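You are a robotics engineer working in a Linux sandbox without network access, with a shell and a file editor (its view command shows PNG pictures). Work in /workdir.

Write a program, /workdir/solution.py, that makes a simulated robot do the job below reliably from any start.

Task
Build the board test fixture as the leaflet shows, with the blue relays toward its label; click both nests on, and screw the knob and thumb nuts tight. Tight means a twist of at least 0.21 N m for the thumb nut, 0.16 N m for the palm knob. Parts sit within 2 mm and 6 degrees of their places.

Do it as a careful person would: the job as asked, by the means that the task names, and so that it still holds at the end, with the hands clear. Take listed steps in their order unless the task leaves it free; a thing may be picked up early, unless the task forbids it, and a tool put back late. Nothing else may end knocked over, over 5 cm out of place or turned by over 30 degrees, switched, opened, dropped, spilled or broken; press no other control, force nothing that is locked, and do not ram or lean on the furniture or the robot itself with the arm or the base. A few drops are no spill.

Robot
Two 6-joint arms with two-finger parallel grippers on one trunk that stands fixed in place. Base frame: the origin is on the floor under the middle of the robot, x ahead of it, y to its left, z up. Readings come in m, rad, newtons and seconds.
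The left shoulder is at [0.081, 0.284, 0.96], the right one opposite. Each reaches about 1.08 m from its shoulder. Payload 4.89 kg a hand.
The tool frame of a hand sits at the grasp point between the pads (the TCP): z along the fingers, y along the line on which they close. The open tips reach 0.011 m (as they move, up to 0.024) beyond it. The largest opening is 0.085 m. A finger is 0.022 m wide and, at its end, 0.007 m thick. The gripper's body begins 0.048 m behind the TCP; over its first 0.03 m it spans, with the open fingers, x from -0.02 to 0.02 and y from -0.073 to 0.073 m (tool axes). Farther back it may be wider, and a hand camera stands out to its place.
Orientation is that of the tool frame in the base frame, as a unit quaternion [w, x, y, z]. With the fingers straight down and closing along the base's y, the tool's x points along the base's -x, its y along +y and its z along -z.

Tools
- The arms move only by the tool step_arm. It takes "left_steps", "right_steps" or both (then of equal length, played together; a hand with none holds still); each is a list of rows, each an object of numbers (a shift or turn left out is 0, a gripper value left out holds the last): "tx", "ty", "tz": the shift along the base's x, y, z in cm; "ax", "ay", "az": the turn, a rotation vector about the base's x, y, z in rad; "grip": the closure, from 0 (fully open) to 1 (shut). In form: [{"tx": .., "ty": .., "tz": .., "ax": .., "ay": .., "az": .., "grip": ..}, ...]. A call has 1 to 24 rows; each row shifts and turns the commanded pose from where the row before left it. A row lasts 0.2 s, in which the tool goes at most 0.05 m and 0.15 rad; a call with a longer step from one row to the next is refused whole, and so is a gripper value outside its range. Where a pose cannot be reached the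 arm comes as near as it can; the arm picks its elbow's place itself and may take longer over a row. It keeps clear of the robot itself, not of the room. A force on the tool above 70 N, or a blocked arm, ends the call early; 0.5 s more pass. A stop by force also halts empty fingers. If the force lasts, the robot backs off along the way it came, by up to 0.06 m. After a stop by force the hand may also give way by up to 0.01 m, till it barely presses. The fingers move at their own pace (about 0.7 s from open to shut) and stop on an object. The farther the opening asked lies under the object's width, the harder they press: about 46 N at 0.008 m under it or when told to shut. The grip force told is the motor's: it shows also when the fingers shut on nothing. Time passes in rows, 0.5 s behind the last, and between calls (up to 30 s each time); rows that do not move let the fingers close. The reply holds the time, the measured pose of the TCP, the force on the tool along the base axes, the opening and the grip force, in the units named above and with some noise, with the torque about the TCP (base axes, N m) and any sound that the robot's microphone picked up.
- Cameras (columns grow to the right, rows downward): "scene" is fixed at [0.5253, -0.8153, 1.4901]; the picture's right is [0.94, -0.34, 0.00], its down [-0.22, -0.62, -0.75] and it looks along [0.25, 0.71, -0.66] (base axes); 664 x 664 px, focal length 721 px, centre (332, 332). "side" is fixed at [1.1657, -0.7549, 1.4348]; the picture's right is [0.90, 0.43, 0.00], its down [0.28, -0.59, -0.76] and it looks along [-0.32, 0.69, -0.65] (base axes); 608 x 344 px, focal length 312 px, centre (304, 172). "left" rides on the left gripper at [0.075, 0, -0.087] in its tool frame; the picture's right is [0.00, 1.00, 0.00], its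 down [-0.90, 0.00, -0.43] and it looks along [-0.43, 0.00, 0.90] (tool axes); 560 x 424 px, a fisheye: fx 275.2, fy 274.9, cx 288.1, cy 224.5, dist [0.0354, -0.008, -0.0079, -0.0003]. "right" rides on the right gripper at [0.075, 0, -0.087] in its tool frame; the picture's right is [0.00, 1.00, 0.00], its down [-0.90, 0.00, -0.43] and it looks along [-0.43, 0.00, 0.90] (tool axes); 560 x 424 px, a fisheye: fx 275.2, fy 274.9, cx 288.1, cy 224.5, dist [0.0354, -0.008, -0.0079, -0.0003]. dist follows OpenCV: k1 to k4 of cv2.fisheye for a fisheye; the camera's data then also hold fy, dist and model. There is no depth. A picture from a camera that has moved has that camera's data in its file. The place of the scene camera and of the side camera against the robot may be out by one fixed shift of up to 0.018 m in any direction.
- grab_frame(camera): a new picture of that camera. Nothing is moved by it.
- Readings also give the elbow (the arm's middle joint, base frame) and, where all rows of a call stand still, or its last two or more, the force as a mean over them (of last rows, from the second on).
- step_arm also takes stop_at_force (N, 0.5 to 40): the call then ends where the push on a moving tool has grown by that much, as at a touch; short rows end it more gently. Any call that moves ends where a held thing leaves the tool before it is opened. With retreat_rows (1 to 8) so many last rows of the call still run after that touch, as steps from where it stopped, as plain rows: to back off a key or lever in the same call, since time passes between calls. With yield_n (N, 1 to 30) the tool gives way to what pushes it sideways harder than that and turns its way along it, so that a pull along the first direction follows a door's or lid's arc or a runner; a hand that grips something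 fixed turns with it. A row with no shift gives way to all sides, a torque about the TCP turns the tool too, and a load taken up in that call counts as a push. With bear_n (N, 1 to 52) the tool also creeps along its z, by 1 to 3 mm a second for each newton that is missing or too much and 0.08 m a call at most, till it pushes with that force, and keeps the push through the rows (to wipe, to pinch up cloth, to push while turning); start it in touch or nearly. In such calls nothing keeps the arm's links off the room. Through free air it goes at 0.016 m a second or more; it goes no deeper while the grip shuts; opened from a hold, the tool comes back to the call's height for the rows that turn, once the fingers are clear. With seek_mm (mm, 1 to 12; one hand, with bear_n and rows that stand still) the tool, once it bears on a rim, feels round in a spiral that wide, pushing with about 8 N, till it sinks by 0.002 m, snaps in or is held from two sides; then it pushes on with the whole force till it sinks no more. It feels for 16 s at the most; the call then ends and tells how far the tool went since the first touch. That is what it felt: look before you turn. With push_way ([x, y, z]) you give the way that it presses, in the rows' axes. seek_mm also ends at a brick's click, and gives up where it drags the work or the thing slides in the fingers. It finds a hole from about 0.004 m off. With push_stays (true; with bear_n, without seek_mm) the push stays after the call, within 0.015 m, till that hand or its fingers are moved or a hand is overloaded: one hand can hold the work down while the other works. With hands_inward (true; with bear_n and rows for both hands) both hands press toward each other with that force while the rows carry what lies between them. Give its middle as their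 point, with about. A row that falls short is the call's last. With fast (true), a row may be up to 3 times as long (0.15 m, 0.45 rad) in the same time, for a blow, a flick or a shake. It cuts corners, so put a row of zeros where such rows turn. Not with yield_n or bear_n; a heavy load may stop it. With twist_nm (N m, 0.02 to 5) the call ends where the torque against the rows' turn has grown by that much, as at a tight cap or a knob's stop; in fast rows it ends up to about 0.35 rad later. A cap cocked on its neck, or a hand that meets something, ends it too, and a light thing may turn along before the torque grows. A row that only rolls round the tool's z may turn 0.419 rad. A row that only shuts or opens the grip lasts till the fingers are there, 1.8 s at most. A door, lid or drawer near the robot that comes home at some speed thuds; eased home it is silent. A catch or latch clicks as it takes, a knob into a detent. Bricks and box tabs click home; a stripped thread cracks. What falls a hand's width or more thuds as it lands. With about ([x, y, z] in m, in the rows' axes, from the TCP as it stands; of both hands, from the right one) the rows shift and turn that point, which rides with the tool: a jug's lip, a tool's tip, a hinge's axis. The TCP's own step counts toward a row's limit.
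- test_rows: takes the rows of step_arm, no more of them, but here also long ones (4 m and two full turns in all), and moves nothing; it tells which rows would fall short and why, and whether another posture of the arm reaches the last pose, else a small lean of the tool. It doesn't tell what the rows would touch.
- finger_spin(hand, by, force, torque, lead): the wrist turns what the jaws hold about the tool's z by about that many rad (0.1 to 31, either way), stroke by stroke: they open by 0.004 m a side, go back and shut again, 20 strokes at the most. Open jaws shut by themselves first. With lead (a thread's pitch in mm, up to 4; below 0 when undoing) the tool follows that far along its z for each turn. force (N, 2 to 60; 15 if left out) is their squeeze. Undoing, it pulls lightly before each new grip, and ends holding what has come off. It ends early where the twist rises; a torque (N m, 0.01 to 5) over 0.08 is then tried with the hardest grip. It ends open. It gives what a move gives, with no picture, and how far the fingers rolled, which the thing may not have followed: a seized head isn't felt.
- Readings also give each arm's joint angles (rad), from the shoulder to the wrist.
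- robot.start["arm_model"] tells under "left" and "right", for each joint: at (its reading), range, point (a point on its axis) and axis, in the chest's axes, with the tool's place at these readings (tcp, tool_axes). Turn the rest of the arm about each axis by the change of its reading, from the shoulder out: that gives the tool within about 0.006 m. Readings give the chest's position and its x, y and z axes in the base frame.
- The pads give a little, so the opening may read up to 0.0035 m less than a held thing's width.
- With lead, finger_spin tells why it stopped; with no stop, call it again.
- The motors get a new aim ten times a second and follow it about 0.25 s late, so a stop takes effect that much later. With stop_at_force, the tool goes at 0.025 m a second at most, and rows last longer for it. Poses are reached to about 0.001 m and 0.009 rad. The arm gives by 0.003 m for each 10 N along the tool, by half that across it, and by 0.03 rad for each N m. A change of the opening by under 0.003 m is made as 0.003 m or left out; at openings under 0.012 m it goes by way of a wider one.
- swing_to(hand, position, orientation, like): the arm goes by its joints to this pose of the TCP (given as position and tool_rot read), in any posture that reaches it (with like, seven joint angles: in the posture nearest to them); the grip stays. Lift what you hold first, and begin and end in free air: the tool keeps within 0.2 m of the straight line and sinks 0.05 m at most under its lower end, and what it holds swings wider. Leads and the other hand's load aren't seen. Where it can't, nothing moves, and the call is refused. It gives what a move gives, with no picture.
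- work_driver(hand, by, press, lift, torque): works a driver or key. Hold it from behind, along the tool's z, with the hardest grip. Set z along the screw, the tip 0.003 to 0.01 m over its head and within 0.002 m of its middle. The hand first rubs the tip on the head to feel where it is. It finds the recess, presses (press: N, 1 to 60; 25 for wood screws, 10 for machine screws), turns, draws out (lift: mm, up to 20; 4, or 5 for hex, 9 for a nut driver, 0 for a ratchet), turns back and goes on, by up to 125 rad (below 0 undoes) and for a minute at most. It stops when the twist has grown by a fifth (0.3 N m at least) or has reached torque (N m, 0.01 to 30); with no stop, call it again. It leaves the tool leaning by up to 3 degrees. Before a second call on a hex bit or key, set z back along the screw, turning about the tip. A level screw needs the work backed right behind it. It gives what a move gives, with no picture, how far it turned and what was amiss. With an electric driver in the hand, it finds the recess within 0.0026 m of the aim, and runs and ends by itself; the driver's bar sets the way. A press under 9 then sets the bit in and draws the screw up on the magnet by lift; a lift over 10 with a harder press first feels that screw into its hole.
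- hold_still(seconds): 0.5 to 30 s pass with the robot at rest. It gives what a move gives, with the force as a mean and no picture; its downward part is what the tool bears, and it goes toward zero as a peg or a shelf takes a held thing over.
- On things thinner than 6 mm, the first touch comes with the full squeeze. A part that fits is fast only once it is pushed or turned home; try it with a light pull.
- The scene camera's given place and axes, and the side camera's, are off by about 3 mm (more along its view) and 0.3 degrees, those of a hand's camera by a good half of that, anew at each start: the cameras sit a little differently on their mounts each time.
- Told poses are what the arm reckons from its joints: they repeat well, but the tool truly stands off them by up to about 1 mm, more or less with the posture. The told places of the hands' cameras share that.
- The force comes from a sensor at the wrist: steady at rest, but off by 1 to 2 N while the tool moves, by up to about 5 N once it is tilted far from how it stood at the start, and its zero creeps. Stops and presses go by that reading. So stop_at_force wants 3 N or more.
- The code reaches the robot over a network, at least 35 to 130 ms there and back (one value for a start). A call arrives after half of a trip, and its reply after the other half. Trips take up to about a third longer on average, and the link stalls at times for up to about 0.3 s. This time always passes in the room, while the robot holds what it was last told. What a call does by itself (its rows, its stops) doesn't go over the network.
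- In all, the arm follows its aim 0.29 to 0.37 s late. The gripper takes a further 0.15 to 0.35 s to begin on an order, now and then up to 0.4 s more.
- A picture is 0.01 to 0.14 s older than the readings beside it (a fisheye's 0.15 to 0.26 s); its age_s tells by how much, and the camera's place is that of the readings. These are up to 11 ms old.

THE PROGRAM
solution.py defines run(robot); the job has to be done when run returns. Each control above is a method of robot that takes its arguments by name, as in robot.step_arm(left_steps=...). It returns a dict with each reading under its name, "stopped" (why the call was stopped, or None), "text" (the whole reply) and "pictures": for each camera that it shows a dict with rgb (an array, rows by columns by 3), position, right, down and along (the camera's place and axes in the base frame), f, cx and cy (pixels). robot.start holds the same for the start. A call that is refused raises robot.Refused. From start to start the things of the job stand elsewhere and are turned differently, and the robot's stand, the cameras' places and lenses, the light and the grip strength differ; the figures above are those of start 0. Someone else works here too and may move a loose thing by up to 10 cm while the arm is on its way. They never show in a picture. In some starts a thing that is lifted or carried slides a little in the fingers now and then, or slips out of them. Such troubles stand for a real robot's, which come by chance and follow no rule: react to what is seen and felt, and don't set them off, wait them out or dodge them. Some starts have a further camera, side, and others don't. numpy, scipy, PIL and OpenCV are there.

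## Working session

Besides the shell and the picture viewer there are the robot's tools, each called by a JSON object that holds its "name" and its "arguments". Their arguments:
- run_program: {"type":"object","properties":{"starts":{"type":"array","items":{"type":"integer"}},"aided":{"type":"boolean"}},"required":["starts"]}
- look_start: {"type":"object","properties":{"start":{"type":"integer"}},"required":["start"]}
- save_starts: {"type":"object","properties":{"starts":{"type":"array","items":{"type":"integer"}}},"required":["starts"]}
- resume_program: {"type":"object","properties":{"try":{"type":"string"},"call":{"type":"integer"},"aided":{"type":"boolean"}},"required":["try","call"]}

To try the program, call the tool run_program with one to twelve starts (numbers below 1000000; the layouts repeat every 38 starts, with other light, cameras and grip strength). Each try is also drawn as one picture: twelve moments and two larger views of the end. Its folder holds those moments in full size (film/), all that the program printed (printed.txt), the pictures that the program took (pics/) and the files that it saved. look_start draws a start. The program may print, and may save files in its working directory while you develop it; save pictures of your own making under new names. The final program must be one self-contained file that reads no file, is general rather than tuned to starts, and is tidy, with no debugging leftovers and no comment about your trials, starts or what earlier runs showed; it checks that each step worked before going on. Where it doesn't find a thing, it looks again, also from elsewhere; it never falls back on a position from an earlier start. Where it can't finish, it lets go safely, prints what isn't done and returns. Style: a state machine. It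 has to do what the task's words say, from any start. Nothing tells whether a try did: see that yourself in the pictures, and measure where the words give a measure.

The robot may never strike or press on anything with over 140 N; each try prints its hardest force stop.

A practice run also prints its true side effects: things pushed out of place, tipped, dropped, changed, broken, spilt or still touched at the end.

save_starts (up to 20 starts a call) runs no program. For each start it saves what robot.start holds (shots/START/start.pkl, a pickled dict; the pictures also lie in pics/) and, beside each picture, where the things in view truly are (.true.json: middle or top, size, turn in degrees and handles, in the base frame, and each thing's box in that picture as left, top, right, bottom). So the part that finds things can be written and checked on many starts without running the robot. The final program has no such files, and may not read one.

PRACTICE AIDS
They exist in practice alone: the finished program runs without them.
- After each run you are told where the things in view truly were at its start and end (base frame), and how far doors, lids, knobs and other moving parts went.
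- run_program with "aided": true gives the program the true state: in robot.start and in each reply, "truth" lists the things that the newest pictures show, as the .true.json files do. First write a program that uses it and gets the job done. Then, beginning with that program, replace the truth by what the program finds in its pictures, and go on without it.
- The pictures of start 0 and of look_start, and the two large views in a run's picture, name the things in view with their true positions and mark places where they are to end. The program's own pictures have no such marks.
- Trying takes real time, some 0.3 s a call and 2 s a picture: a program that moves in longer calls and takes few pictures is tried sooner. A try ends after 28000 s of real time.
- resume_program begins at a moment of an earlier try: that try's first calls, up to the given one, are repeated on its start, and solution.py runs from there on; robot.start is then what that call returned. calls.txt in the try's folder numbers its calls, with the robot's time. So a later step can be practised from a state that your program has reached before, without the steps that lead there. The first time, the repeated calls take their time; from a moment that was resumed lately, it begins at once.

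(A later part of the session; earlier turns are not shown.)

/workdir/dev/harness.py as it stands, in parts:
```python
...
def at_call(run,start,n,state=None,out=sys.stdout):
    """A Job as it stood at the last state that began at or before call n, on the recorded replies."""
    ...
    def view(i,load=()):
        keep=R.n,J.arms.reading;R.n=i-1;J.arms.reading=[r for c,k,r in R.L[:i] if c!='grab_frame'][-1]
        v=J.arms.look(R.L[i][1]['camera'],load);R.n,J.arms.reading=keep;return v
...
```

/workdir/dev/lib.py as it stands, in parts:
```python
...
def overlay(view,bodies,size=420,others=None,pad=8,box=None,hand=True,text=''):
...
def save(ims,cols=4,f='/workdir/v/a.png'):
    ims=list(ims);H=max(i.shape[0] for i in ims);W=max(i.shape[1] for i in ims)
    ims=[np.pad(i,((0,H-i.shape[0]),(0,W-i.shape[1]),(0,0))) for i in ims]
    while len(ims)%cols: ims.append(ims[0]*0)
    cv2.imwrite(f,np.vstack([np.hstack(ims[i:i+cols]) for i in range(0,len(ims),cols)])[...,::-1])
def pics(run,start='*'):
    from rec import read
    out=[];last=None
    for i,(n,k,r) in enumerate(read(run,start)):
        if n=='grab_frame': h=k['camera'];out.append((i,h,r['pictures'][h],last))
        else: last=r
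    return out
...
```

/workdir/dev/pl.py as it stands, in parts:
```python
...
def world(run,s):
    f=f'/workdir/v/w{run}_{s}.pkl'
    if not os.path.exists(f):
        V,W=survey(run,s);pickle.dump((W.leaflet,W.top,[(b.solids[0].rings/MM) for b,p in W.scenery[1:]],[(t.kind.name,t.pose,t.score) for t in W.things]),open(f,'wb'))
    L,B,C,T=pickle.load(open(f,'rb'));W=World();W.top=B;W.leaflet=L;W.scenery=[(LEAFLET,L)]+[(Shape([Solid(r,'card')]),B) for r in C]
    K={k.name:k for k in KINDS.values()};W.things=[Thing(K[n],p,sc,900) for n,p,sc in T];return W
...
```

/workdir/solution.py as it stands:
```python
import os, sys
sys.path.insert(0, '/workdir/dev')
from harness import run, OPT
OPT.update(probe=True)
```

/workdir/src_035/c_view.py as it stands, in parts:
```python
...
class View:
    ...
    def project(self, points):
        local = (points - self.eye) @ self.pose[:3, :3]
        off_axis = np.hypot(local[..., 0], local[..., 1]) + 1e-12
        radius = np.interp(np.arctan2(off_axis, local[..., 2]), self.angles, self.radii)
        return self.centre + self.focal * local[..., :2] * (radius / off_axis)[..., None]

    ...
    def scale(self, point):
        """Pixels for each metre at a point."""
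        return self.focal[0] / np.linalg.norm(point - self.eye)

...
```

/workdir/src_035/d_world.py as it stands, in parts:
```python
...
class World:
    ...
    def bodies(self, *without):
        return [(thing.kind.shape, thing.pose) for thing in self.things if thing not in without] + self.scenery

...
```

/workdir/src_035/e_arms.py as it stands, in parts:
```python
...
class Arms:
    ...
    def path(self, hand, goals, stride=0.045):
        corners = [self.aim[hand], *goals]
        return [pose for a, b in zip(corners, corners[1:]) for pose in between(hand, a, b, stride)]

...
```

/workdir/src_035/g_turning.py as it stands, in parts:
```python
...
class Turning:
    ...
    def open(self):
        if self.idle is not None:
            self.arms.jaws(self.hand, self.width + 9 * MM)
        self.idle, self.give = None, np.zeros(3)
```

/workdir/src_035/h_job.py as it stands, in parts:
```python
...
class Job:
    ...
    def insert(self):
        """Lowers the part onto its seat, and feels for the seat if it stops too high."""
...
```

```bash
cd /workdir && cat dev/lib.py dev/calls.py dev/rec.py dev/m.py; N=60 python3 dev/lg.py 27:152 | tail -22
```

```text
import glob,pickle,json,time,sys
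import os
for _f in sorted(glob.glob('/workdir/'+os.environ.get('SRC','src')+'/*.py')): exec(compile(open(_f).read(),_f,'exec'))
np.set_printoptions(precision=2,suppress=True,linewidth=170)
def told(p): return frame(Rotation.from_matrix(np.c_[p['right'],p['down'],p['along']]).as_matrix(),p['position'])
def truth(i):
    T={}
    for c in ['scene','left','right','side']:
        for t in json.load(open(f'/workdir/shots/{i%38}/pics/000_{c}.true.json'))['things']: T[(t['name'],tuple(t['centre']))]=t
    return list(T.values())
def overlay(view,bodies,size=420,others=None,pad=8,box=None,hand=True,text=''):
    pts=[]
    for k,(s,p) in enumerate(bodies):
        idx,pa,w=seen_edges(view,s,p,(others if others is not None else bodies[:k]+bodies[k+1:]))
        pts.append(np.c_[view.project(apply(p,s.points[idx])),w])
    pts=np.vstack(pts) if pts else np.zeros((0,3))
    if box is None:
        c=np.clip(view.project(apply(bodies[0][1],bodies[0][0].corners)),0,view.size)
        lo,hi=c.min(0)-pad,c.max(0)+pad;m=(lo+hi)/2;r=(hi-lo).max()/2;box=(*(m-r),*(m+r))
    sc=size/(box[2]-box[0])
    im=cv2.warpAffine(view.rgb,np.array([[sc,0,-sc*box[0]],[0,sc,-sc*box[1]]]),(size,int(round(sc*(box[3]-box[1])))),flags=cv2.INTER_CUBIC)
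    for x,y,w in pts: cv2.circle(im,(int((x-box[0])*sc*8),int((y-box[1])*sc*8)),8 if sc>1.5 else 4,(255,0,255) if w==1 else (0,255,255),-1,cv2.LINE_AA,3)
    cv2.putText(im,text,(4,14),0,.45,(255,255,0),1)
    return im
def save(ims,cols=4,f='/workdir/v/a.png'):
    ims=list(ims);H=max(i.shape[0] for i in ims);W=max(i.shape[1] for i in ims)
    ims=[np.pad(i,((0,H-i.shape[0]),(0,W-i.shape[1]),(0,0))) for i in ims]
    while len(ims)%cols: ims.append(ims[0]*0)
    cv2.imwrite(f,np.vstack([np.hstack(ims[i:i+cols]) for i in range(0,len(ims),cols)])[...,::-1])
def pics(run,start='*'):
    from rec import read
    out=[];last=None
    for i,(n,k,r) in enumerate(read(run,start)):
        if n=='grab_frame': h=k['camera'];out.append((i,h,r['pictures'][h],last))
        else: last=r
    return out
def mounts(P):
    M={}
    for h in HANDS:
        O=[]
        for i,g,p,r in [x for x in P if x[1]==h and x[3][h+'_gripper_width']>.084][:5]:
            v=View(h,p,told(p)@inverse(MOUNT),MOUNT,r[h+'_gripper_width'])
            O.append((inverse(v.tool)@fit(*v.riders[0],[v],leeway((3,3,3),(.01,.01,.01)),6*MM))[:3,3])
        M[h]=shift(-np.median(O,0))@MOUNT if O else MOUNT
    return M
def views(run,start='*',sel=None):
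    P=pics(run,start);M=mounts(P);V=[]
    C={h:np.median([View(h,p,told(p)@inverse(MOUNT),MOUNT,r[h+'_gripper_width']).cast for i,g,p,r in [x for x in P if x[1]==h][:8]]or[np.ones(3)],0) for h in HANDS}
    for i,h,p,r in P:
        if sel is None or i in sel:
            v=View(h,p,told(p)@inverse(MOUNT),M[h],r[h+'_gripper_width'],C[h]);v.n=i;v.hand=h;V.append(v)
    return V
def at(x,y,yaw,z=BENCH): return shift((x,y,z))@turn(Z*yaw*DEG)
def mm(g): return np.r_[g[:3]*1e3,g[3:]/DEG]
def plain(run,start,ns,width=.0851):
    """Views from the picture files of a run without the harness."""
    from rec import folder
    d=folder(run,start);F={int(os.path.basename(f).split('_')[0]):f for f in glob.glob(d+'/pics/*.png')+glob.glob(d+'/keep/*.png') if '/000_' not in f}
    def load(f):
        p=json.load(open(f[:-4]+'.json'));p['rgb']=cv2.imread(f)[...,::-1].copy();return f.split('_')[-1][:-4],p
    C={};M={};V=[]
    for n in sorted(set(ns)&set(F)):
        h,p=load(F[n])
        if h not in C:
            R=[View(h,q,told(q)@inverse(MOUNT),MOUNT,.0851) for g,q in map(load,[F[k] for k in sorted(F)[:14]]) if g==h]
            C[h]=np.median([v.cast for v in R],0)
            M[h]=shift(-np.median([(inverse(v.tool)@fit(*v.riders[0],[v],leeway((3,3,3),(.01,.01,.01)),6*MM))[:3,3] for v in R],0))@MOUNT
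        v=View(h,p,told(p)@inverse(MOUNT),M[h],width,C[h]);v.n=n;V.append(v)
    return V
import sys;sys.path.insert(0,'/workdir/dev')
import numpy as np
from rec import read
run,st=(sys.argv[1].split(':')+['*'])[:2]
L=read(run,st)
for i in range(int(sys.argv[2]),min(len(L),int(sys.argv[3])+1)):
    n,k,r=L[i]
    if n=='grab_frame': print(i,'pic',k['camera']);continue
    for h in [h for h in ('left','right') if h+'_steps' in k or k.get('hand')==h]:
        S=k.get(h+'_steps',[]);tot=np.round([sum(s.get(a,0) for s in S)*10 for a in('tx','ty','tz')],1)
        print(i,n if n!='step_arm' else '',h[0],len(S),tot.tolist() if S and 'tx' in S[0] else '',{a:(round(b,3) if isinstance(b,float) else b) for a,b in k.items() if '_steps' not in a and a!='hand'} or '',[round((1-s['grip'])*85.2,1) for s in S if 'grip' in s] or '',r['time'],r[h+'_position'],'w',r[h+'_gripper_width'],r[h+'_grasp_force'],r[h+'_wrist_force'],r[h+'_wrist_torque'],(r['stopped'] or '')[:75],{x[:50]:str(r[x])[:200] for x in r if x not in L[0][2] and 'allow' not in x and 'mean' not in x and 'stopped in' not in x} or '')
import pickle,time,glob,os,cv2
def slim(r): return {**r,'pictures':{c:{k:v for k,v in p.items() if k!='rgb'} for c,p in (r.get('pictures') or {}).items()}}
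class Rec:
    """Wraps the robot and records every call and reply."""
    def __init__(s,robot): s._r=robot;s.start=robot.start;s.Refused=robot.Refused;s.f=open('rec.pkl','wb');s.n=0;s.truth=[];pickle.dump(('start',{},slim(robot.start)),s.f)
    def __getattr__(s,name):
        def call(**k):
            r=getattr(s._r,name)(**k);s.n+=1;s.truth=r.get('truth') or [];pickle.dump((name,k,slim(r)),s.f);s.f.flush();return r
        return call
class Pic(dict):
    def __missing__(s,k): return cv2.imread(s['file'])[...,::-1].copy()
def folder(run,start='*'): return glob.glob(f'/workdir/runs/{int(run):03d}_start{start}')[0]
def read(run,start='*'):
    d=folder(run,start);f=open(d+'/rec.pkl','rb');L=[]
    files=iter(sorted([x for x in (glob.glob(d+'/pics/*.png') or glob.glob(d+'/keep/*.png')) if '/000_' not in x],key=lambda x:int(os.path.basename(x).split('_')[0])))
    while True:
        try: n,k,r=pickle.load(f)
        except Exception: return L
        if n=='grab_frame':
            c=k['camera']
            if 'rgb' not in r['pictures'][c]: r['pictures'][c]=Pic(r['pictures'][c],file=next(files,None))
        L.append((n,k,r))
import sys,cv2,numpy as np
# usage: m.py out scale cols [crop x0,y0,x1,y1 or -] files...
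out,sc,cols,crop=sys.argv[1],float(sys.argv[2]),int(sys.argv[3]),sys.argv[4]
ims=[]
for f in sys.argv[5:]:
    im=cv2.imread(f)
    if crop!='-':
        x0,y0,x1,y1=map(int,crop.split(','));im=im[y0:y1,x0:x1]
    im=cv2.resize(im,None,fx=sc,fy=sc,interpolation=cv2.INTER_CUBIC if sc>=1 else cv2.INTER_AREA)
    if ims: im=cv2.resize(im,ims[0].shape[1::-1])
    cv2.putText(im,f.split('/')[-1][:-4],(5,15),0,0.5,(0,255,255),1);ims.append(im)
while len(ims)%cols: ims.append(ims[0]*0)
cv2.imwrite(out,np.vstack([np.hstack(ims[i:i+cols]) for i in range(0,len(ims),cols)]))
[482] grasp probe block [650.6, 80.1, 748.9] up-1.00 s0.73 r c49.5 lean0/2 g6/6 RELAY err(1,0,-0;178/180) 
[497] set_down > choose  
[503] grasp probe block [651.5, 80.7, 749.2] up-1.00 s0.76 l c50.6 lean1/0 g6/6 RELAY  
[518] set_down > choose  
[524] drag probe block [651.0, 80.3, 748.7] up-1.00 s0.74  err(0,0,-0;178/180) 
[532] drag > choose  
[539] grasp probe block [650.9, 80.7, 748.7] up-1.00 s0.75 l c48.7 lean1/1 g6/6 RELAY err(-0,-0,-0;179/180) 
[553] set_down > choose  
[559] grasp probe block [650.3, 80.6, 748.9] up-1.00 s0.72 r c48.9 lean0/1 g6/6 RELAY err(0,1,-0;179/180) 
[575] set_down > choose  
[581] drag probe block [650.8, 80.9, 748.9] up-1.00 s0.74  err(-0,-0,-0;180/180) 
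[587] drag > choose  
[593] grasp probe block [651.3, 81.5, 748.6] up-1.00 s0.74 r c50.6 lean0/0 g6/6 RELAY  
[608] set_down > choose  
[614] grasp probe block [651.2, 80.5, 749.1] up-1.00 s0.74 l c50.8 lean0/0 g6/6 RELAY err(0,0,0;179/180) 
[628] set_down > choose  
[634] drag probe block [650.4, 80.5, 749.3] up-1.00 s0.74   
...
[1425] drag palm knob [650.3, 81.1, 756.0] up1.00 s0.97   
[1431] drag > choose  
[1436] grasp palm knob [641.2, 97.2, 752.3] up0.38 s0.86 l c4.8 lean38/30 g6/6  
[1444] grasp SETBACK the palm knob slipped out  5 (left hand): the held thing left the tool | /6  cpu294 t2883 real40 
```

```bash
cd /workdir && cat src/c_view.py
```

```text
# ---------------------------------------------------------------- pictures

MOUNT = frame(np.array([[0, -0.90283, -0.43], [1, 0, 0], [0, -0.43, 0.90283]]), (0.0748, 0, -0.0872))


# For each paint: hue and its tolerance in degrees, the chroma at which it fades in and out, the least brightness.
PAINTS = {"red": (2, 13, (0.22, 0.4, 2, 3), 0), "orange": (28, 14, (0.17, 0.33, 2, 3), 0),
          "brass": (64, 17, (0.19, 0.32, 2, 3), 0), "beige": (65, 22, (0.11, 0.16, 0.27, 0.33), 0.75),
          "cream": (65, 40, (0.03, 0.055, 0.14, 0.2), 0.6), "green": (145, 40, (0.12, 0.26, 2, 3), 0),
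          "blue": (244, 28, (0.15, 0.28, 2, 3), 0), "slate": (230, 45, (0.025, 0.05, 0.16, 0.24), 0),
          "metal": (0, 360, (-2, -1, 0.05, 0.08), 0.7), "card": (50, 14, (0.2, 0.3, 2, 3), 0)}


def sample(image, pixels):
    """Bilinear look-up of an image at an array of (column, row) pairs."""
    grid = pixels.reshape(len(pixels), -1, 2).astype(np.float32)
    values = cv2.remap(image, grid, None, cv2.INTER_LINEAR, borderMode=cv2.BORDER_REPLICATE)
    return values.reshape(pixels.shape[:-1] + image.shape[2:])


class View:
    """One picture of a hand camera, with its colours taken relative to the bench's grey."""

    def __init__(self, hand, picture, tool, mount, width, cast=None, load=()):
        self.hand, self.picture, self.tool, self.width = hand, picture, tool, width
        self.pose = tool @ mount
        self.eye = self.pose[:3, 3]
        self.riders = [(hand_shape(width), tool), *((shape, tool @ pose) for shape, pose in load)]
        self.focal = np.array([picture["f"], picture["fy"]])
        self.centre = np.array([picture["cx"], picture["cy"]])
        self.angles = np.linspace(0, 1.45, 300)
        self.radii = self.angles * np.polyval([*picture["dist"][::-1], 1], self.angles ** 2)
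        self.rgb = np.asarray(picture["rgb"])
        self.size = np.array(self.rgb.shape[1::-1])
        self.open = self._open_area()
        patches = cv2.resize(self.rgb.astype(np.float32) + 2, tuple(self.size // 4), interpolation=cv2.INTER_AREA)
        usable = cv2.resize(self.open * 1.0, tuple(self.size // 4), interpolation=cv2.INTER_AREA) > 0.99
        self.cast = commonest_cast(patches[usable]) if cast is None else cast
        light = cv2.resize(bench_light(patches / self.cast, usable), tuple(self.size))
        red, green, blue = cv2.split(((self.rgb + 2.0) / self.cast / light[..., None]).astype(np.float32))
        self.contrast = cv2.merge([(red + green + blue) / 3, red - green, green - blue])
        grey, warm, yellow = cv2.split(cv2.GaussianBlur(self.contrast, (0, 0), 0.8))
        self.brightness = grey + np.maximum(np.maximum(2 * warm + yellow, yellow - warm), -warm - 2 * yellow) / 3
        self.chroma, self.hue = cv2.cartToPolar(warm, yellow, angleInDegrees=True)
        self.chroma /= self.brightness + 0.08
        self.paints = {}

    def _open_area(self):
        """The pixels inside the lens's circle that the hand and its load do not cover."""
        columns, rows = np.meshgrid(*map(np.arange, self.size))
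        inside = np.hypot(columns - self.centre[0], rows - self.centre[1]) < 1.04 * self.focal[0]
        return inside & (cv2.dilate(self.drawn(self.riders), np.ones((5, 5))) == 0)

    def project(self, points):
        local = (points - self.eye) @ self.pose[:3, :3]
        off_axis = np.hypot(local[..., 0], local[..., 1]) + 1e-12
        radius = np.interp(np.arctan2(off_axis, local[..., 2]), self.angles, self.radii)
        return self.centre + self.focal * local[..., :2] * (radius / off_axis)[..., None]

    def rays(self, pixels):
        flat = (pixels - self.centre) / self.focal
        angle = np.interp(np.linalg.norm(flat, axis=-1, keepdims=True), self.radii, self.angles)
        return np.concatenate([unit(flat) * np.sin(angle), np.cos(angle)], -1) @ self.pose[:3, :3].T

    def at_height(self, pixels, height):
        rays = self.rays(pixels)
        return self.eye + rays * (height - self.eye[2]) / np.minimum(rays[..., 2:], -1e-3)

    def in_frame(self, pixels, border=4):
        inside = ((pixels > border) & (pixels < self.size - 1 - border)).all(-1)
        return inside & (np.linalg.norm(pixels - self.centre, axis=-1) < 1.04 * self.focal[0] - border)

    def shows(self, points):
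        pixels = self.project(points)
        cells = np.clip(np.rint(pixels).astype(int), 0, self.size - 1)
        return self.in_frame(pixels) & self.open[cells[..., 1], cells[..., 0]]

    def scale(self, point):
        """Pixels for each metre at a point."""
        return self.focal[0] / np.linalg.norm(point - self.eye)

    def drawn(self, bodies, ink=lambda paint: 1, corner=(0, 0), zoom=1, canvas=None):
        """Draws the solids of some (shape, pose) from far to near, each in the ink of its paint."""
        canvas = np.zeros(self.size[::-1], np.uint8) if canvas is None else canvas
        solids = [(apply(pose, solid.patches), solid.paint) for shape, pose in bodies for solid in shape.solids]
        for patches, paint in sorted(solids, key=lambda solid: solid[0][0, -1, 2] + solid[0][0, 0, 2]):
            for pixels in np.rint((self.project(patches) - corner) * zoom * 8).astype(np.int32):
                cv2.fillConvexPoly(canvas, cv2.convexHull(pixels), ink(paint), shift=3)
        return canvas

    def hits(self, shape, pose, others, rays):
        """What rays meet first among a body (index 0), the hand with its load, and other bodies."""
        riders = [rider for rider in self.riders if rider[0] is not shape]
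        return first_hits([(shape, pose), *riders, *others], self.eye, rays)

    def paint(self, name):
        """How much each pixel looks like a paint, from 0 to 255."""
        if name not in self.paints:
            self.paints[name] = (self._likeness(name) * 255).astype(np.uint8)
        return self.paints[name]

    def _likeness(self, name):
        if name == "black":
            return ramp(self.brightness, 0.72, 0.52) * ramp(self.chroma, 0.17, 0.11)
        if name == "white":
            return self._small_and_white()
        if name == "grey":
            return ramp(self.contrast[..., 2] / self.brightness, 0.1, -0.1)
        if name == "light":
            return ramp(self.brightness, 0.4, 1.6)
        if name == "edge":
            return ramp(cv2.morphologyEx(self.brightness, cv2.MORPH_GRADIENT, np.ones((5, 5))), 0.06, 0.25)
        if name == "print":
            busy, papery = (cv2.blur(self.paint(cue) * self.open, (31, 31)) / 255 for cue in ("edge", "cream"))
            marked = ramp(8 * self.chroma + np.abs(self.brightness - 1), 0.3, 0.5)
            return marked * ramp(busy, 0.1, 0.3) * ramp(papery, 0.1, 0.25)
        hue, tolerance, chroma, least = PAINTS[name]
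        return (ramp(np.abs((self.hue - hue + 180) % 360 - 180), 1.3 * tolerance, 0.7 * tolerance)
                * np.interp(self.chroma, chroma, (0, 1, 1, 0)) * ramp(self.brightness, least - 0.15, least + 0.1))

    def _small_and_white(self):
        """Bright pixels, apart from those that share the tint of a wide bright surface round them."""
        bright = ramp(self.brightness + 3 * self.chroma, 1.14, 1.36) * ramp(self.chroma, 0.14, 0.1)
        window = (int(0.06 * self.focal[0] / max(self.eye[2] - BENCH - 0.05, 0.1)),) * 2
        tint = cv2.GaussianBlur(self.chroma * np.sin(self.hue * DEG), (0, 0), 1.2)
        share = cv2.blur(bright, window) + 1e-3
        unlike = np.abs(tint - cv2.blur(bright * tint, window) / share)
        return bright * np.maximum(ramp(share, 0.25, 0.13), ramp(unlike, 0.004, 0.013))


def commonest_cast(colours):
    """The commonest colour, scaled to a green of one."""
    logs = np.log(colours)
    tones = np.c_[(logs[:, ::2] - logs[:, 1:2]) / 0.02, logs[:, 1] / 0.4]
    alike = np.abs(tones[::97, None] - tones[None]).max(-1) < 1
    return np.median((colours / colours[:, 1:2])[alike[alike.sum(1).argmax()]], axis=0)


def bench_light(colours, usable):
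    """How bright the bench is, or would be, at each place of a picture."""
    grey = colours.mean(-1)
    neutral = usable * (ramp(np.ptp(colours, axis=-1) / grey, 0.05, 0.02) + 1e-3)
    counts, levels = np.histogram(np.log(grey), 40, (np.log(45), np.log(215)), weights=neutral)
    usual = np.exp(levels[np.convolve(counts, np.hanning(9), "same").argmax()] + 0.02)
    weight = neutral * ramp(np.abs(np.log(grey / usual)), 0.4, 0.25)
    return (cv2.GaussianBlur(weight * grey, (0, 0), 8) + 0.03 * usual) / (cv2.GaussianBlur(weight, (0, 0), 8) + 0.03)


# ---------------------------------------------------------------- fitting a shape to pictures

def seen_edges(view, shape, pose, others):
    """The edge points that a view shows: index, paint on either side, and weight."""
    points = apply(pose, shape.points)
    to_eye = unit(apply(inverse(pose), view.eye) - shape.points)
    front_a, front_b = (shape.face_a * to_eye).sum(1), (shape.face_b * to_eye).sum(1)
    outline = front_a * front_b < 0
    inner = (shape.sharp | shape.marked) & (np.minimum(front_a, front_b) > 0.2)
    index = np.flatnonzero((outline | inner) & view.in_frame(view.project(points)))
    pixels, normals = edge_pixels(view, shape, pose, index)
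    rays = view.rays(np.concatenate([pixels, pixels - 2 * normals, pixels + 2 * normals]))
    hits = view.hits(shape, pose, others, rays)
    depth, paint, owner = (values.reshape(3, -1) for values in hits)
    distance = np.linalg.norm(points[index] - view.eye, axis=1)
    crowded = ((owner[1:] > 0) & (depth[1:] < distance - 4 * MM)).any(0)
    seen = (depth[0] > distance - 0.6 * MM) & ~crowded
    paint = np.where((owner[1:] == 0) & (paint[1] != paint[2]), paint[1:], "")
    weight = np.where((paint != "").any(0) | shape.marked[index], 1.0, 0.3)
    seen &= (hits[1].reshape(3, -1)[1:] != UNTRACKED).all(0) | (owner[1:] > 0).any(0)
    return index[seen], paint[:, seen], weight[seen]


def edge_pixels(view, shape, pose, index):
    points = shape.points[index]
    pixels = view.project(apply(pose, points))
    along = unit(view.project(apply(pose, points + 1e-4 * shape.along[index])) - pixels)
    return pixels, along[:, ::-1] * (1, -1)


def edge_offsets(view, pixels, normals, paints, reach):
    """How far along its normal each edge lies in the picture, and how plain it is there."""
    half = int(2 * reach) + 4
    steps = np.arange(-half, half + 1) * 0.5
    line = pixels[:, None] + steps[:, None] * normals[:, None]
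    beside = (normals[:, ::-1] * (1, -1))[:, None]
    profile = sum(sample(view.contrast, line + k * beside) for k in (-1, 0, 1)) / 3
    change = profile[:, 4:] + profile[:, 3:-1] - profile[:, 1:-3] - profile[:, :-4]
    slope = np.linalg.norm(change, axis=-1)[:, 1:-1] / 3
    likeness = np.zeros(line.shape[:2])
    for side, sign in zip(paints, (1, -1)):
        for name in set(side) - {""}:
            likeness[side == name] += sign / 255 * sample(view.paint(name), line[side == name])
    agrees = np.clip(likeness[:, :-8] - likeness[:, 8:], -0.2, 1)
    before, here, after = slope[:, :-2], slope[:, 1:-1], slope[:, 2:]
    steps = steps[4:-4]
    plain = here ** 2 / (here ** 2 + 0.025 ** 2) * ((here >= before) & (here > after))
    merit = plain * here ** 0.3 * (0.35 + agrees) * np.exp(-0.7 * (steps / reach) ** 2)
    best = np.arange(len(pixels)), merit.argmax(1)
    bend = np.minimum(before[best] + after[best] - 2 * here[best], -1e-6)
    return steps[best[1]] + np.clip(0.25 * (before[best] - after[best]) / bend, -0.3, 0.3), plain[best]


def leeway(shifts, turns, axes=np.eye(3)):
    """The weight of a prior pose that may be off by so many mm and degrees along given axes."""
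    basis = np.kron(np.eye(2), axes)
    spread = np.r_[np.multiply(shifts, MM), np.multiply(turns, DEG)]
    return basis @ np.diag(spread ** -2.0) @ basis.T


FREE = leeway((20, 20, 20), (30, 30, 30))
LEVEL = leeway((20, 20, 0.5), (0.1, 0.1, 30))


def fit(shape, pose, views, prior=LEVEL, search=4 * MM, others=(), anchor=None):
    """Moves a pose until the shape's edges lie on the pictures' edges."""
    anchor = pose if anchor is None else anchor
    edges, bloom = {}, 0.0
    for stage, share in enumerate((1, 0.7, 0.45, 0.25, 0.1, 0)):
        rows, offsets, weights, tolerances = [], [], [], []
        for view in views:
            if stage % 2 == 0:
                edges[view] = seen_edges(view, shape, pose, others)
            index, paints, weight = edges[view]
            if len(index) < 3:
                continue
            reach = np.clip(share * search * view.scale(pose[:3, 3]), 1.5, 40)
            pixels, normals = edge_pixels(view, shape, pose, index)
            offset, plain = edge_offsets(view, pixels, normals, paints, reach)
            points = apply(pose, shape.points[index])
            pull = ((view.project(points[:, None] + 1e-5 * np.eye(3)) - pixels[:, None])
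                    * normals[:, None]).sum(-1) / 1e-5
            outward = (paints[0] != "") * 1.0 - (paints[1] != "")
            rows.append(np.c_[pull, np.cross(points - pose[:3, 3], pull), outward])
            offsets.append(offset - bloom * outward)
            weights.append(weight * plain * min(1, 60 / weight.sum()) / 0.5 ** 2)
            tolerances.append(np.full(len(index), 0.2 + 0.25 * reach))
        if not rows:
            break
        rows, offsets, weights, tolerances = map(np.concatenate, (rows, offsets, weights, tolerances))
        stiffness = np.pad(prior, (0, 1))
        stiffness[6, 6] = 0.15 ** -2 if share < 0.2 else 1e6
        back, step = np.r_[gap(pose, anchor), -bloom], np.zeros(7)
        for slack in (3, 2, 1, 1):
            weighted = rows.T * weights / (1 + ((offsets - rows @ step) / (slack * tolerances)) ** 2) ** 2
            step = np.linalg.solve(weighted @ rows + stiffness, weighted @ offsets + stiffness @ back)
        pose, bloom = nudged(pose, step), bloom + step[6]
    return pose


def match(shape, pose, views, others=()):
    """How well the pictures bear out a pose, from 0 to 1, by its edges and by its paints."""
    scores, weights, seen = [(0, 0)], [1e-9], 0
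    for view in views:
        index, paints, weight = seen_edges(view, shape, pose, others)
        if len(index) >= 6:
            offset, plain = edge_offsets(view, *edge_pixels(view, shape, pose, index), paints, 3)
            spread = 0.7 + 0.15 * MM * view.scale(pose[:3, 3])
            edges = np.average(plain * np.exp(-0.5 * (offset / spread) ** 2), weights=weight)
            scores.append((edges, paint_overlap(view, shape, pose, others)))
            weights.append(np.sqrt(weight.sum()) * view.scale(pose[:3, 3]))
            seen += len(index) / len(views)
    return np.sqrt(np.prod(np.average(scores, 0, weights)) * ramp(seen, 0, 14))


def paint_overlap(view, shape, pose, others):
    """The share of a body that shows its paints, less what spills over its outline."""
    outline = view.project(apply(pose, shape.corners))
    rim = 0.2 * np.ptp(outline, axis=0).max()
    pixels = np.stack(np.meshgrid(*np.linspace(outline.min(0) - rim, outline.max(0) + rim, 26).T), -1).reshape(-1, 2)
    pixels = pixels[view.in_frame(pixels)]
    _, paints, owner = view.hits(shape, pose, others, view.rays(pixels))
    shown = spilt = 0
    for name in set(paints[owner == 0]):
        likeness = sample(view.paint(name), pixels) / 255
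        shown += likeness[(owner == 0) & (paints == name)].sum()
        spilt += likeness[owner < 0].sum() * (name != "metal") * np.mean(paints[owner == 0] == name)
    return shown / ((owner == 0).sum() + 0.7 * spilt + 1e-9)
```

```bash
cd /workdir && grep -nE "DROP|study|SETBACK|follow|search|audit" runs/027_start152/log.txt | sed -E 's/ cpu[0-9]+ t[0-9]+ real[0-9]+//; s/stopped in row.*//; s/study > //' | cut -c1-150 | awk -F'[][]' '$2>630' | head -60; cat runs/027_start152/printed.txt | tail -3
```

```text
159:[634] drag probe block [650.4, 80.5, 749.3] up-1.00 s0.74   
162:[647] grasp probe block [649.8, 80.8, 748.9] up-1.00 s0.74 l c49.5 lean0/1 g6/6 RELAY  
166:[667] grasp probe block [650.8, 80.7, 748.5] up-1.00 s0.73 r c50.6 lean0/0 g6/6 RELAY err(-0,-0,-0;180/180) 
170:[688] drag probe block [650.8, 80.8, 748.8] up-1.00 s0.75   
173:[701] grasp probe block [650.6, 80.8, 749.4] up-1.00 s0.73 l c33.7 lean52/40 g6/6 RELAY err(-0,-0,0;180/180) 
177:[722] grasp probe block [659.7, 96.9, 749.5] up1.00 s0.87 r c2.8 lean0/0 g6/6 err(-0,-0,1;0/0) 
185:[746] grasp nest [710.1, 315.2, 746.2] up1.00 s0.87 l c0.4 lean0/0 g6/6 err(0,0,1;0/0) 
197:[775] grasp nest [642.4, 446.1, 745.8] up1.00 s0.89 l c0.7 lean0/0 g6/6  
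207:[802] grasp sleeve [758.6, 68.4, 755.4] up1.00 s1.00 r c0.0 lean0/0 g6/6 err(-0,-1,0;0/0) 
215:[826] grasp sleeve [679.4, 183.7, 755.1] up1.00 s1.00 l c0.0 lean0/0 g6/6 err(0,-0,0;0/0) 
223:[852] grasp press plate [871.8, -251.3, 769.9] up1.00 s0.98 r c0.1 lean0/0 g6/6 err(-0,-0,1;0/0) 
227:[864]   DROP press plate [786.1, -48.5, 882.3]
228:[865] carry SETBACK the press plate slipped out 
230:[869] follow > choose  [([758.0, -142.2, 761.4], 0.69)]
231:[869] audit > choose  
232:[873] grasp press plate [757.6, -142.5, 760.7] up0.96 s0.68 r c2.0 lean16/4 g6/6 ERR(-1,-3,11;16/164) 
240:[899] grasp presser pin [816.3, 415.8, 756.8] up1.00 s0.87 l c0.3 lean0/0 g6/6 err(0,-0,1;0/0) 
242:[908]   DROP presser pin [778.8, 17.0, 905.7]
243:[909] carry SETBACK the presser pin slipped out 
245:[913] follow > choose  []
246:[913] audit > choose  
247:[917] grasp presser pin [727.4, 194.4, 755.9] up1.00 s0.84 l c0.2 lean0/0 g6/6 err(0,0,-0;0/0) 
257:[945] choose presser pin [810.2, -172.0, 755.0] up-0.27 s0.73  ERR(48,-130,-68;106/0) 
258:[953] follow > choose  []
259:[973] search > choose  [([785.8, 56.2, 745.5], 0.71)]
260:[980] grasp presser pin [786.2, 55.6, 745.4] up0.20 s0.80 l c15.8 lean16/12 g6/6 RELAY err(0,-0,-1;78/79) 
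264:[1000] grasp presser pin [648.7, 79.9, 745.9] up0.20 s0.86 l c8.2 lean52/26 g6/6 err(1,-0,-0;79/79) 
267:[1012]   DROP presser pin [801.0, -51.9, 906.9]
268:[1013] carry SETBACK the presser pin slipped out 
270:[1023] follow > choose  []
271:[1039] search > choose  [([789.7, -154.5, 756.0], 0.53)]
272:[1039] audit > choose  
273:[1044] choose presser pin [789.7, -154.5, 756.0] up1.00 s0.53  ERR(24,110,-2;0/51) 
274:[1073] search > choose  [([739.7, -42.1, 829.1], 0.58)]
275:[1078] choose presser pin [739.7, -42.1, 829.1] up0.07 s0.58  ERR(-22,-0,6;86/0) 
276:[1110] search > choose  [([765.6, -265.7, 758.2], 0.58)]
277:[1114] grasp presser pin [766.1, -264.9, 757.8] up0.69 s0.59 r c3.4 lean39/7 g6/6 ERR(0,0,-0;47/51) 
287:[1140] grasp palm knob [931.1, -497.0, 756.9] up1.00 s0.95 r c0.0 lean1/0 g6/6  
293:[1155] insert SETBACK the palm knob met no seat 
298:[1163] audit > choose  
299:[1170] grasp palm knob [651.1, 79.9, 756.1] up1.00 s0.98 r c0.0 lean0/0 g6/6  
305:[1185] insert SETBACK the palm knob met no seat 
310:[1192] audit > choose  
311:[1198] grasp palm knob [650.8, 80.0, 755.9] up1.00 s0.95 l c0.0 lean0/0 g6/6  
317:[1213] insert SETBACK the palm knob met no seat 
322:[1221] audit > choose  
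323:[1227] drag palm knob [650.3, 80.5, 756.4] up1.00 s0.93   
326:[1239] grasp palm knob [658.4, 102.1, 752.7] up0.38 s0.85 l c4.8 lean45/23 g6/6  
332:[1255] insert SETBACK the palm knob met no seat 
337:[1263] audit > choose  
338:[1269] grasp palm knob [650.3, 81.1, 755.9] up1.00 s0.94 l c0.0 lean0/0 g6/6  
344:[1284] insert SETBACK the palm knob met no seat 
349:[1291] audit > choose  
350:[1297] grasp palm knob [649.7, 80.8, 756.4] up1.00 s0.94 r c0.0 lean0/0 g6/6  
356:[1313] insert SETBACK the palm knob met no seat 
361:[1320] audit > choose  
362:[1326] drag palm knob [650.5, 81.0, 756.6] up1.00 s0.93   
365:[1337] grasp palm knob [634.8, 91.3, 752.9] up0.39 s0.88 l c4.7 lean38/29 g6/6  
371:[1352] insert SETBACK the palm knob met no seat 
376:[1360] audit > choose  
insert: the palm knob met no seat
grasp: the palm knob slipped out
Not done: palm knob, thumb nut, thumb nut, tightening the nuts
```

```bash
cd /workdir && N=45 python3 dev/lg.py 27:161; N=40 python3 dev/lg.py 27:164
```

```text
== 161 layout 9
[0] s/027_start161 ['quick', 'drop', 'special']
[32] grasp relay board [737.9, -530.1, 748.1] up1.00 s0.93 r c0.7 lean0/0 g6/6 err(-1,-0,0;0/0) 
[36] grasp SETBACK the relay board has moved 
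[43] choose relay board [737.9, -530.1, 748.1] up1.00 s0.93  ERR(-60,23,0;0/0) 
[71] grasp pillar [728.5, 177.3, 761.4] up1.00 s0.82 l c0.4 lean0/1 g6/6 err(-1,-1,1;1/0) 
[83]   DROP pillar [730.5, -120.4, 903.7]
[91] follow > choose  [([721.6, -6.8, 759.2], 0.85), ([569.5, 373.8, 760.4], 0.79), ([734.7, -116.3, 778.1], 0.79)]
[97] grasp pillar [734.7, -116.0, 779.6] up1.00 s0.83 l c0.3 lean0/0 g6/6 ERR(-1,-1,3;0/0) 
[130] grasp pillar [787.6, 352.0, 760.3] up1.00 s0.76 l c0.4 lean0/0 g6/6 err(-0,-1,0;0/0) 
[141]   DROP pillar [626.7, -161.1, 904.3]
[148] follow > choose  [([621.1, -149.6, 764.0], 0.8), ([569.5, 373.8, 760.4], 0.79)]
[155] grasp pillar [620.8, -149.5, 765.5] up0.08 s0.86 r c28.3 lean52/7 g4/6 RELAY ERR(-1,-1,3;85/90) 
[162] grasp SETBACK the fingers missed the pillar 
[171] grasp pillar [618.0, -152.6, 764.8] up0.05 s0.85 r c24.6 lean10/5 g2/6 RELAY err(-1,-1,2;87/90) 
[178] grasp SETBACK the fingers missed the pillar 
[217] grasp pillar [569.6, 374.3, 760.4] up1.00 s0.79 l c0.7 lean5/5 g6/6 err(-0,-1,0;0/0) 
[226]   DROP pillar [601.3, -108.5, 904.4]
[236] follow > choose  []
[240] grasp pillar [594.1, -139.7, 762.9] up-0.02 s0.84 r c24.1 lean16/2 g4/6 RELAY err(-1,-1,-1;91/90) 
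[255] set_down > choose  
[268] grasp pillar [742.8, 6.8, 745.4] up-0.00 s0.83 r c9.1 lean45/45 g6/6 err(-0,-0,-1;90/90) 
[297] drag pillar [614.6, -154.0, 765.7] up-0.03 s0.81  ERR(-1,-1,3;92/90) 
[302]   lower False [-141.8, -172.4, 26.3, -0.3, 10.0, -149.4]
[304] drag > choose  
[311] choose pillar [599.3, -166.9, 765.7] up-0.03 s0.81  ERR(-17,-14,3;92/90) 
[317] drag pillar [614.8, -153.2, 764.2] up-0.01 s0.84  err(-1,-0,1;91/90) 
[322]   lower False [-135.6, -178.7, 23.7, 18.0, 23.3, -30.7]
[324] drag > choose  
[332] choose pillar [599.5, -166.0, 764.2] up-0.01 s0.84  ERR(-30,-5,-6;89/0) 
[342] drag pillar [569.9, -163.4, 745.9] up-0.02 s0.82  err(-1,-0,-0;91/90) 
[349] drag > choose  
[355] drag pillar [570.6, -163.7, 744.3] up-0.00 s0.84  err(-0,-1,-2;90/90) 
[363] drag > choose  
[369] drag pillar [569.8, -163.5, 744.3] up0.01 s0.84  err(-0,-1,-2;90/90) 
[377] drag > choose  
[383] grasp pillar [570.0, -163.6, 744.3] up0.01 s0.84 r c20.3 lean5/34 g1/6 RELAY err(-0,-1,-2;89/90) 
[389] grasp SETBACK the right hand was held up  6 (right hand): the force on the tool changed by as much as was asked; the 
[397]   base [-2.5, -2.6, 1.7, -0.0, 0.0, 1.5]
[401] grasp pillar [570.1, -163.6, 743.1] up0.01 s0.87 r c26.7 lean0/2 g2/6 RELAY ERR(0,-1,-3;90/90) 
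...
[507] set_down > choose  
[516]   SITS False pillar 3 0.0 empty [0.0] ERR(26,-7,29;0/90)
[520]   SITS False pillar 2 0.0 empty [0.0] ERR(26,-7,28;0/90)
[520] audit SETBACK the pillar is not in its place  | /3) cpu174 t1025 real18 
== 164 layout 12
[0] s/027_start164 ['quick', 'drop', 'special']
[60] grasp pillar [810.6, 141.3, 759.7] up1.00 s0.87 l c0.3 lean0/0 g6/6 err(-0,0,-0;0/0) 
[69]   DROP pillar [683.0, -51.6, 884.7]
[76] follow > choose  [([533.9, 199.5, 759.0], 0.85), ([834.5, -0.1, 759.2], 0.83), ([657.2, -67.6, 746.5], 0.8)]
[137] grasp pillar [533.9, 199.3, 760.2] up1.00 s0.80 r c0.3 lean0/0 g6/6 err(-0,-1,0;0/0) 
[146]   DROP pillar [629.4, 92.1, 842.5]
[154] follow > choose  [([657.2, -67.6, 746.5], 0.8)]
[164] grasp pillar [642.8, 178.7, 746.0] up-0.01 s0.84 l c8.8 lean45/44 g6/6 err(-0,1,-0;91/90) 
[171] grasp SETBACK the pillar slipped out  6 (left hand): the held thing left the tool
[177] follow > choose  [([641.9, 175.0, 746.9], 0.81), ([657.2, -67.6, 746.5], 0.8)]
[187] grasp pillar [642.1, 175.0, 746.0] up-0.02 s0.83 l c8.7 lean45/44 g6/6 err(-1,-0,-0;91/90) 
[218] grasp pillar [656.9, -66.9, 746.3] up-0.02 s0.79 r c22.0 lean1/2 g6/6 RELAY err(-0,-1,0;91/90) 
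[233] set_down > choose  
[240] grasp pillar [554.2, -162.9, 746.6] up-0.03 s0.79 l c8.1 lean52/36 g6/6 err(-1,0,1;92/90) 
[251]   DROP pillar [754.6, 50.5, 900.0]
[258] follow > choose  []
[264] grasp pillar [699.6, 52.7, 764.5] up-0.03 s0.84 r c10.0 lean45/47 g3/6 err(-0,-0,0;88/89) 
[303] grasp probe plate [840.8, -316.4, 763.7] up1.00 s0.98 r c0.1 lean0/0 g6/6 err(-0,-0,-0;0/0) 
[312]   DROP probe plate [651.4, 22.9, 875.7]
[319] follow > choose  [([661.8, -42.5, 767.3], 0.9)]
[323] grasp probe plate [662.2, -42.9, 765.4] up0.99 s0.70 l c4.4 lean16/7 g6/4 RELAY ERR(0,0,-1;9/171) 
[332]   hold [-0.5, 0.0, -0.0, -0.1, -0.1, 0.1] 0.94 ERR(-0,0,0;9/171)
[334] set_down SETBACK the left hand was held up  5 (left hand): the force on the tool changed by as much as was asked; the c
[337]   hold [0.9, -0.0, -2.2, -0.1, 6.6, -0.1] 0.93 ERR(-1,1,-0;7/173)
[342] set_down > choose  
[349] grasp probe plate [644.7, -37.6, 759.9] up0.81 s0.94 l c9.4 lean27/0 g6/4 RELAY ERR(-0,0,-0;35/144) 
[358]   hold [-0.1, 0.6, 0.2, -0.0, 0.1, 0.1] 0.71 ERR(0,1,-1;27/145)
[361] set_down SETBACK the left hand was held up  6 (left hand): the force on the tool changed by as much as was asked; the c
[363]   hold [0.0, 0.0, 0.0, 0.0, -0.0, 0.0] 0.29 ERR(1,0,-4;0/153)
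[365] set_down SETBACK the left hand was held up  6 (left hand): the force on the tool changed by as much as was asked; the c
[367]   hold [0.0, 0.0, 0.0, 0.0, -0.0, 0.0] 0.28 ERR(1,1,-5;0/152)
[369] set_down SETBACK the left hand was held up  6 (left hand): the force on the tool changed by as much as was asked; the c
[371]   hold [0.0, 0.0, 0.0, 0.0, -0.0, 0.0] 0.29 ERR(1,1,-5;0/152)
[373] set_down SETBACK the left hand was held up  6 (left hand): the force on the tool changed by as much as was asked; the c
...
[423]   hold [0.0, 0.0, 0.0, 0.0, -0.0, 0.0] 0.28 ERR(1,1,-5;0/152)
[425] set_down SETBACK the left hand was held up  6 (left hand): the force on the tool changed by as much as was asked; the c
[428]   hold [0.0, 0.0, 0.0, 0.0, -0.0, 0.0] 0.28 ERR(1,0,-5;0/153)
[430] set_down SETBACK the left hand was held up  6 (left hand): the force on the tool changed by as much as was asked; the c | /144) cpu90 t678 real12 
```

```bash
cd /workdir && cat > dev/see.py <<'E'
"""see.py RUN:START size n1 n2 ...: crops round the base of the pictures at or after these calls, with the world as then known."""
import sys;sys.path.insert(0,'/workdir/dev')
from harness import *
run,st=sys.argv[1].split(':');size=int(sys.argv[2]);ims=[]
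for a in sys.argv[3:]:
    n=int(a.rstrip('o'));J=at_call(run,st,n,out=open('/dev/null','w'));i=J.pics(n,n+40)[0];v=J.view(i);B=J.world.base
    c=v.project(B.middle-.03*Z);r=.125*v.scale(B.middle);c=np.clip(c,min(r,200),v.size-min(r,200))
    ims.append(overlay(v,J.world.bodies()[:len(J.world.things)] if a.endswith('o') else [],size,box=(*(c-r),*(c+r)),text=str(i)))
save(ims,min(len(ims),3))
E
python3 dev/see.py 27:164 400 320 322 346 348 363 428
```

```text
(no output)
```

View /workdir/v/a.png

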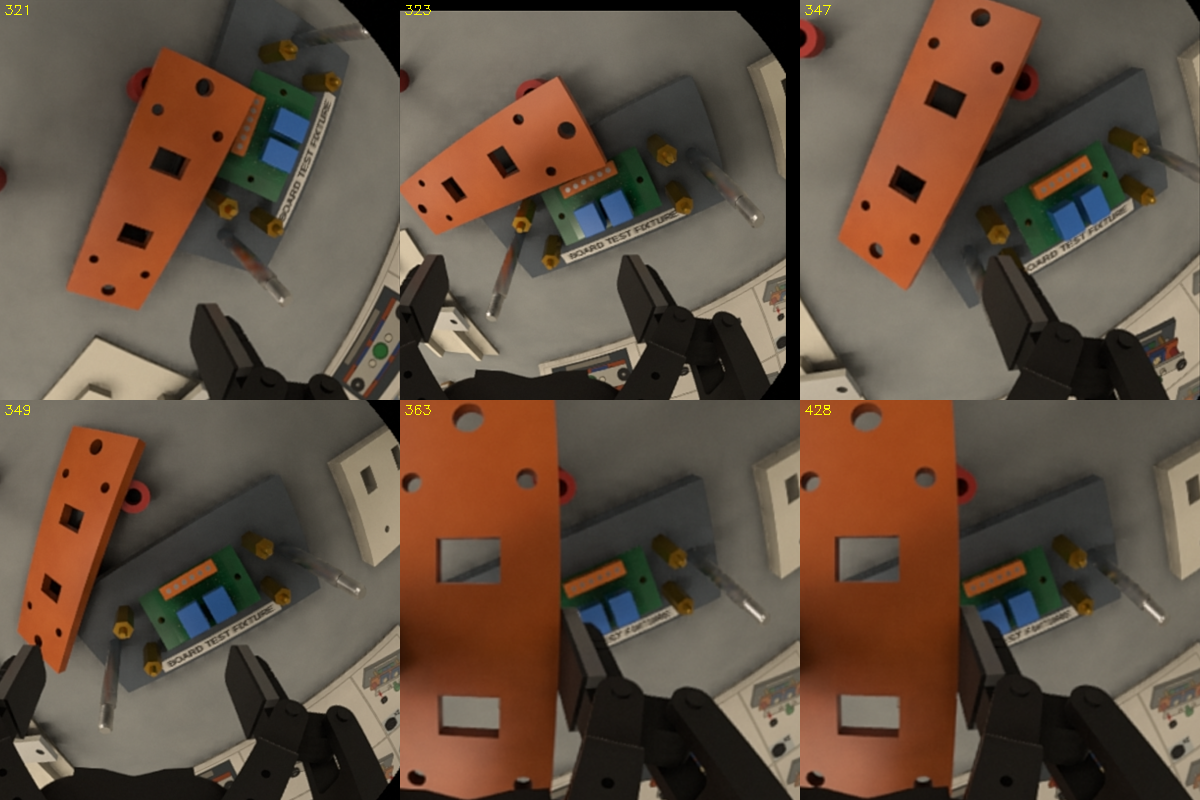

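```bash
cd /workdir && python3 dev/see.py 27:161 400 153 295 340 381 399 470; grep -nE "DROP|study|SETBACK|follow|search|audit|base" runs/027_start161/log.txt | sed -E 's/ cpu[0-9]+ t[0-9]+ real[0-9]+//; s/stopped in row.*//; s/study > //' | cut -c1-140 | awk -F'[][]' '$2>395' | head -22; python3 dev/calls.py 27:161 343 349 | cut -c1-200
```

```text
112:[397]   base [-2.5, -2.6, 1.7, -0.0, 0.0, 1.5]
117:[397] audit > choose  
118:[401] grasp pillar [570.1, -163.6, 743.1] up0.01 s0.87 r c26.7 lean0/2 g2/6 RELAY ERR(0,-1,-3;90/90) 
119:[407] grasp SETBACK the right hand was held up 
121:[415]   base [-1.1, -0.0, 1.2, 0.1, -0.0, 0.1]
126:[415] audit > choose  
127:[419] drag pillar [570.1, -163.6, 741.7] up0.00 s0.64  ERR(0,-1,-4;90/90) 
128:[422] drag SETBACK the right hand was held up 
130:[431]   base None
131:[431] audit > search  
132:[460] search > choose  [([697.0, -122.2, 773.1], 0.58), ([597.7, -165.9, 778.3], 0.56), ([699.2, -159.7, 773.3], 0.55)]
133:[466] choose pillar [697.0, -122.2, 773.1] up1.00 s0.58  err(-1,-1,1;0/3) 
134:[471] choose pillar [700.4, -158.9, 773.0] up1.00 s0.75  err(-1,0,1;0/3) 
135:[475] drag pillar [596.4, -166.3, 777.6] up1.00 s0.78  err(-1,-0,-0;3/3) 
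136:[475] drag SETBACK no way to get at the pillar 
138:[480] grasp pillar [596.0, -166.3, 777.1] up1.00 s0.74 r c3.5 lean5/2 g1/6 err(-1,-0,-1;4/3) 
140:[490]   base [0.7, -0.5, 0.2, -0.0, -0.0, -0.0]
142:[493]   base [-0.5, 0.4, 1.0, -0.0, 0.0, 0.5]
149:[500] insert SETBACK the pillar does not go in 
154:[516]   base [-1.2, -2.1, 0.2, -0.1, 0.1, 0.9]
159:[520]   base [0.5, 0.0, -0.1, 0.1, -0.1, -0.3]
161:[520] audit SETBACK the pillar is not in its place 
343  r 1   [0.0] 713.3 [0.5869, -0.1387, 0.8629] w 0.0 32.3 [0.3, 0.3, -1.0] [-0.02, 0.0, -0.05]  
344  r 3 [0.0, 0.0, 23.3]   714.7 [0.5873, -0.1386, 0.8861] w 0.0 32.5 [0.4, 0.5, -0.9] [-0.05, 0.02, -0.03]  
345  r 8 [-17.2, -24.7, -1.6]   717.0 [0.5701, -0.1633, 0.8842] w 0.0 32.3 [0.6, -0.3, -0.3] [0.04, 0.08, -0.03]  
346  r 7 [-0.1, -0.0, -99.9] {'stop_at_force': 8}  722.2 [0.5701, -0.1631, 0.7849] w 0.0 32.5 [0.1, 0.2, 0.1] [-0.02, 0.01, -0.03]  
347  r 6 [0.0, 0.0, -11.0] {'stop_at_force': 4}  724.0 [0.5701, -0.163, 0.7752] w 0.0 33.1 [0.5, 0.9, 1.2] [-0.14, 0.04, -0.03] stopped in row 6 (right hand): the force on the tool changed by as much 
348  r 11 [-20.0, -34.6, -1.8] {'stop_at_force': 16}  727.0 [0.5503, -0.1975, 0.7737] w 0.0 32.0 [0.4, 0.8, -0.4] [-0.1, 0.07, -0.04]  
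349  r 6 [0.0, 0.0, 30.0]   728.9 [0.5495, -0.1975, 0.8035] w 0.0 32.1 [-0.3, 0.3, -0.4] [-0.01, -0.04, -0.07]  
```

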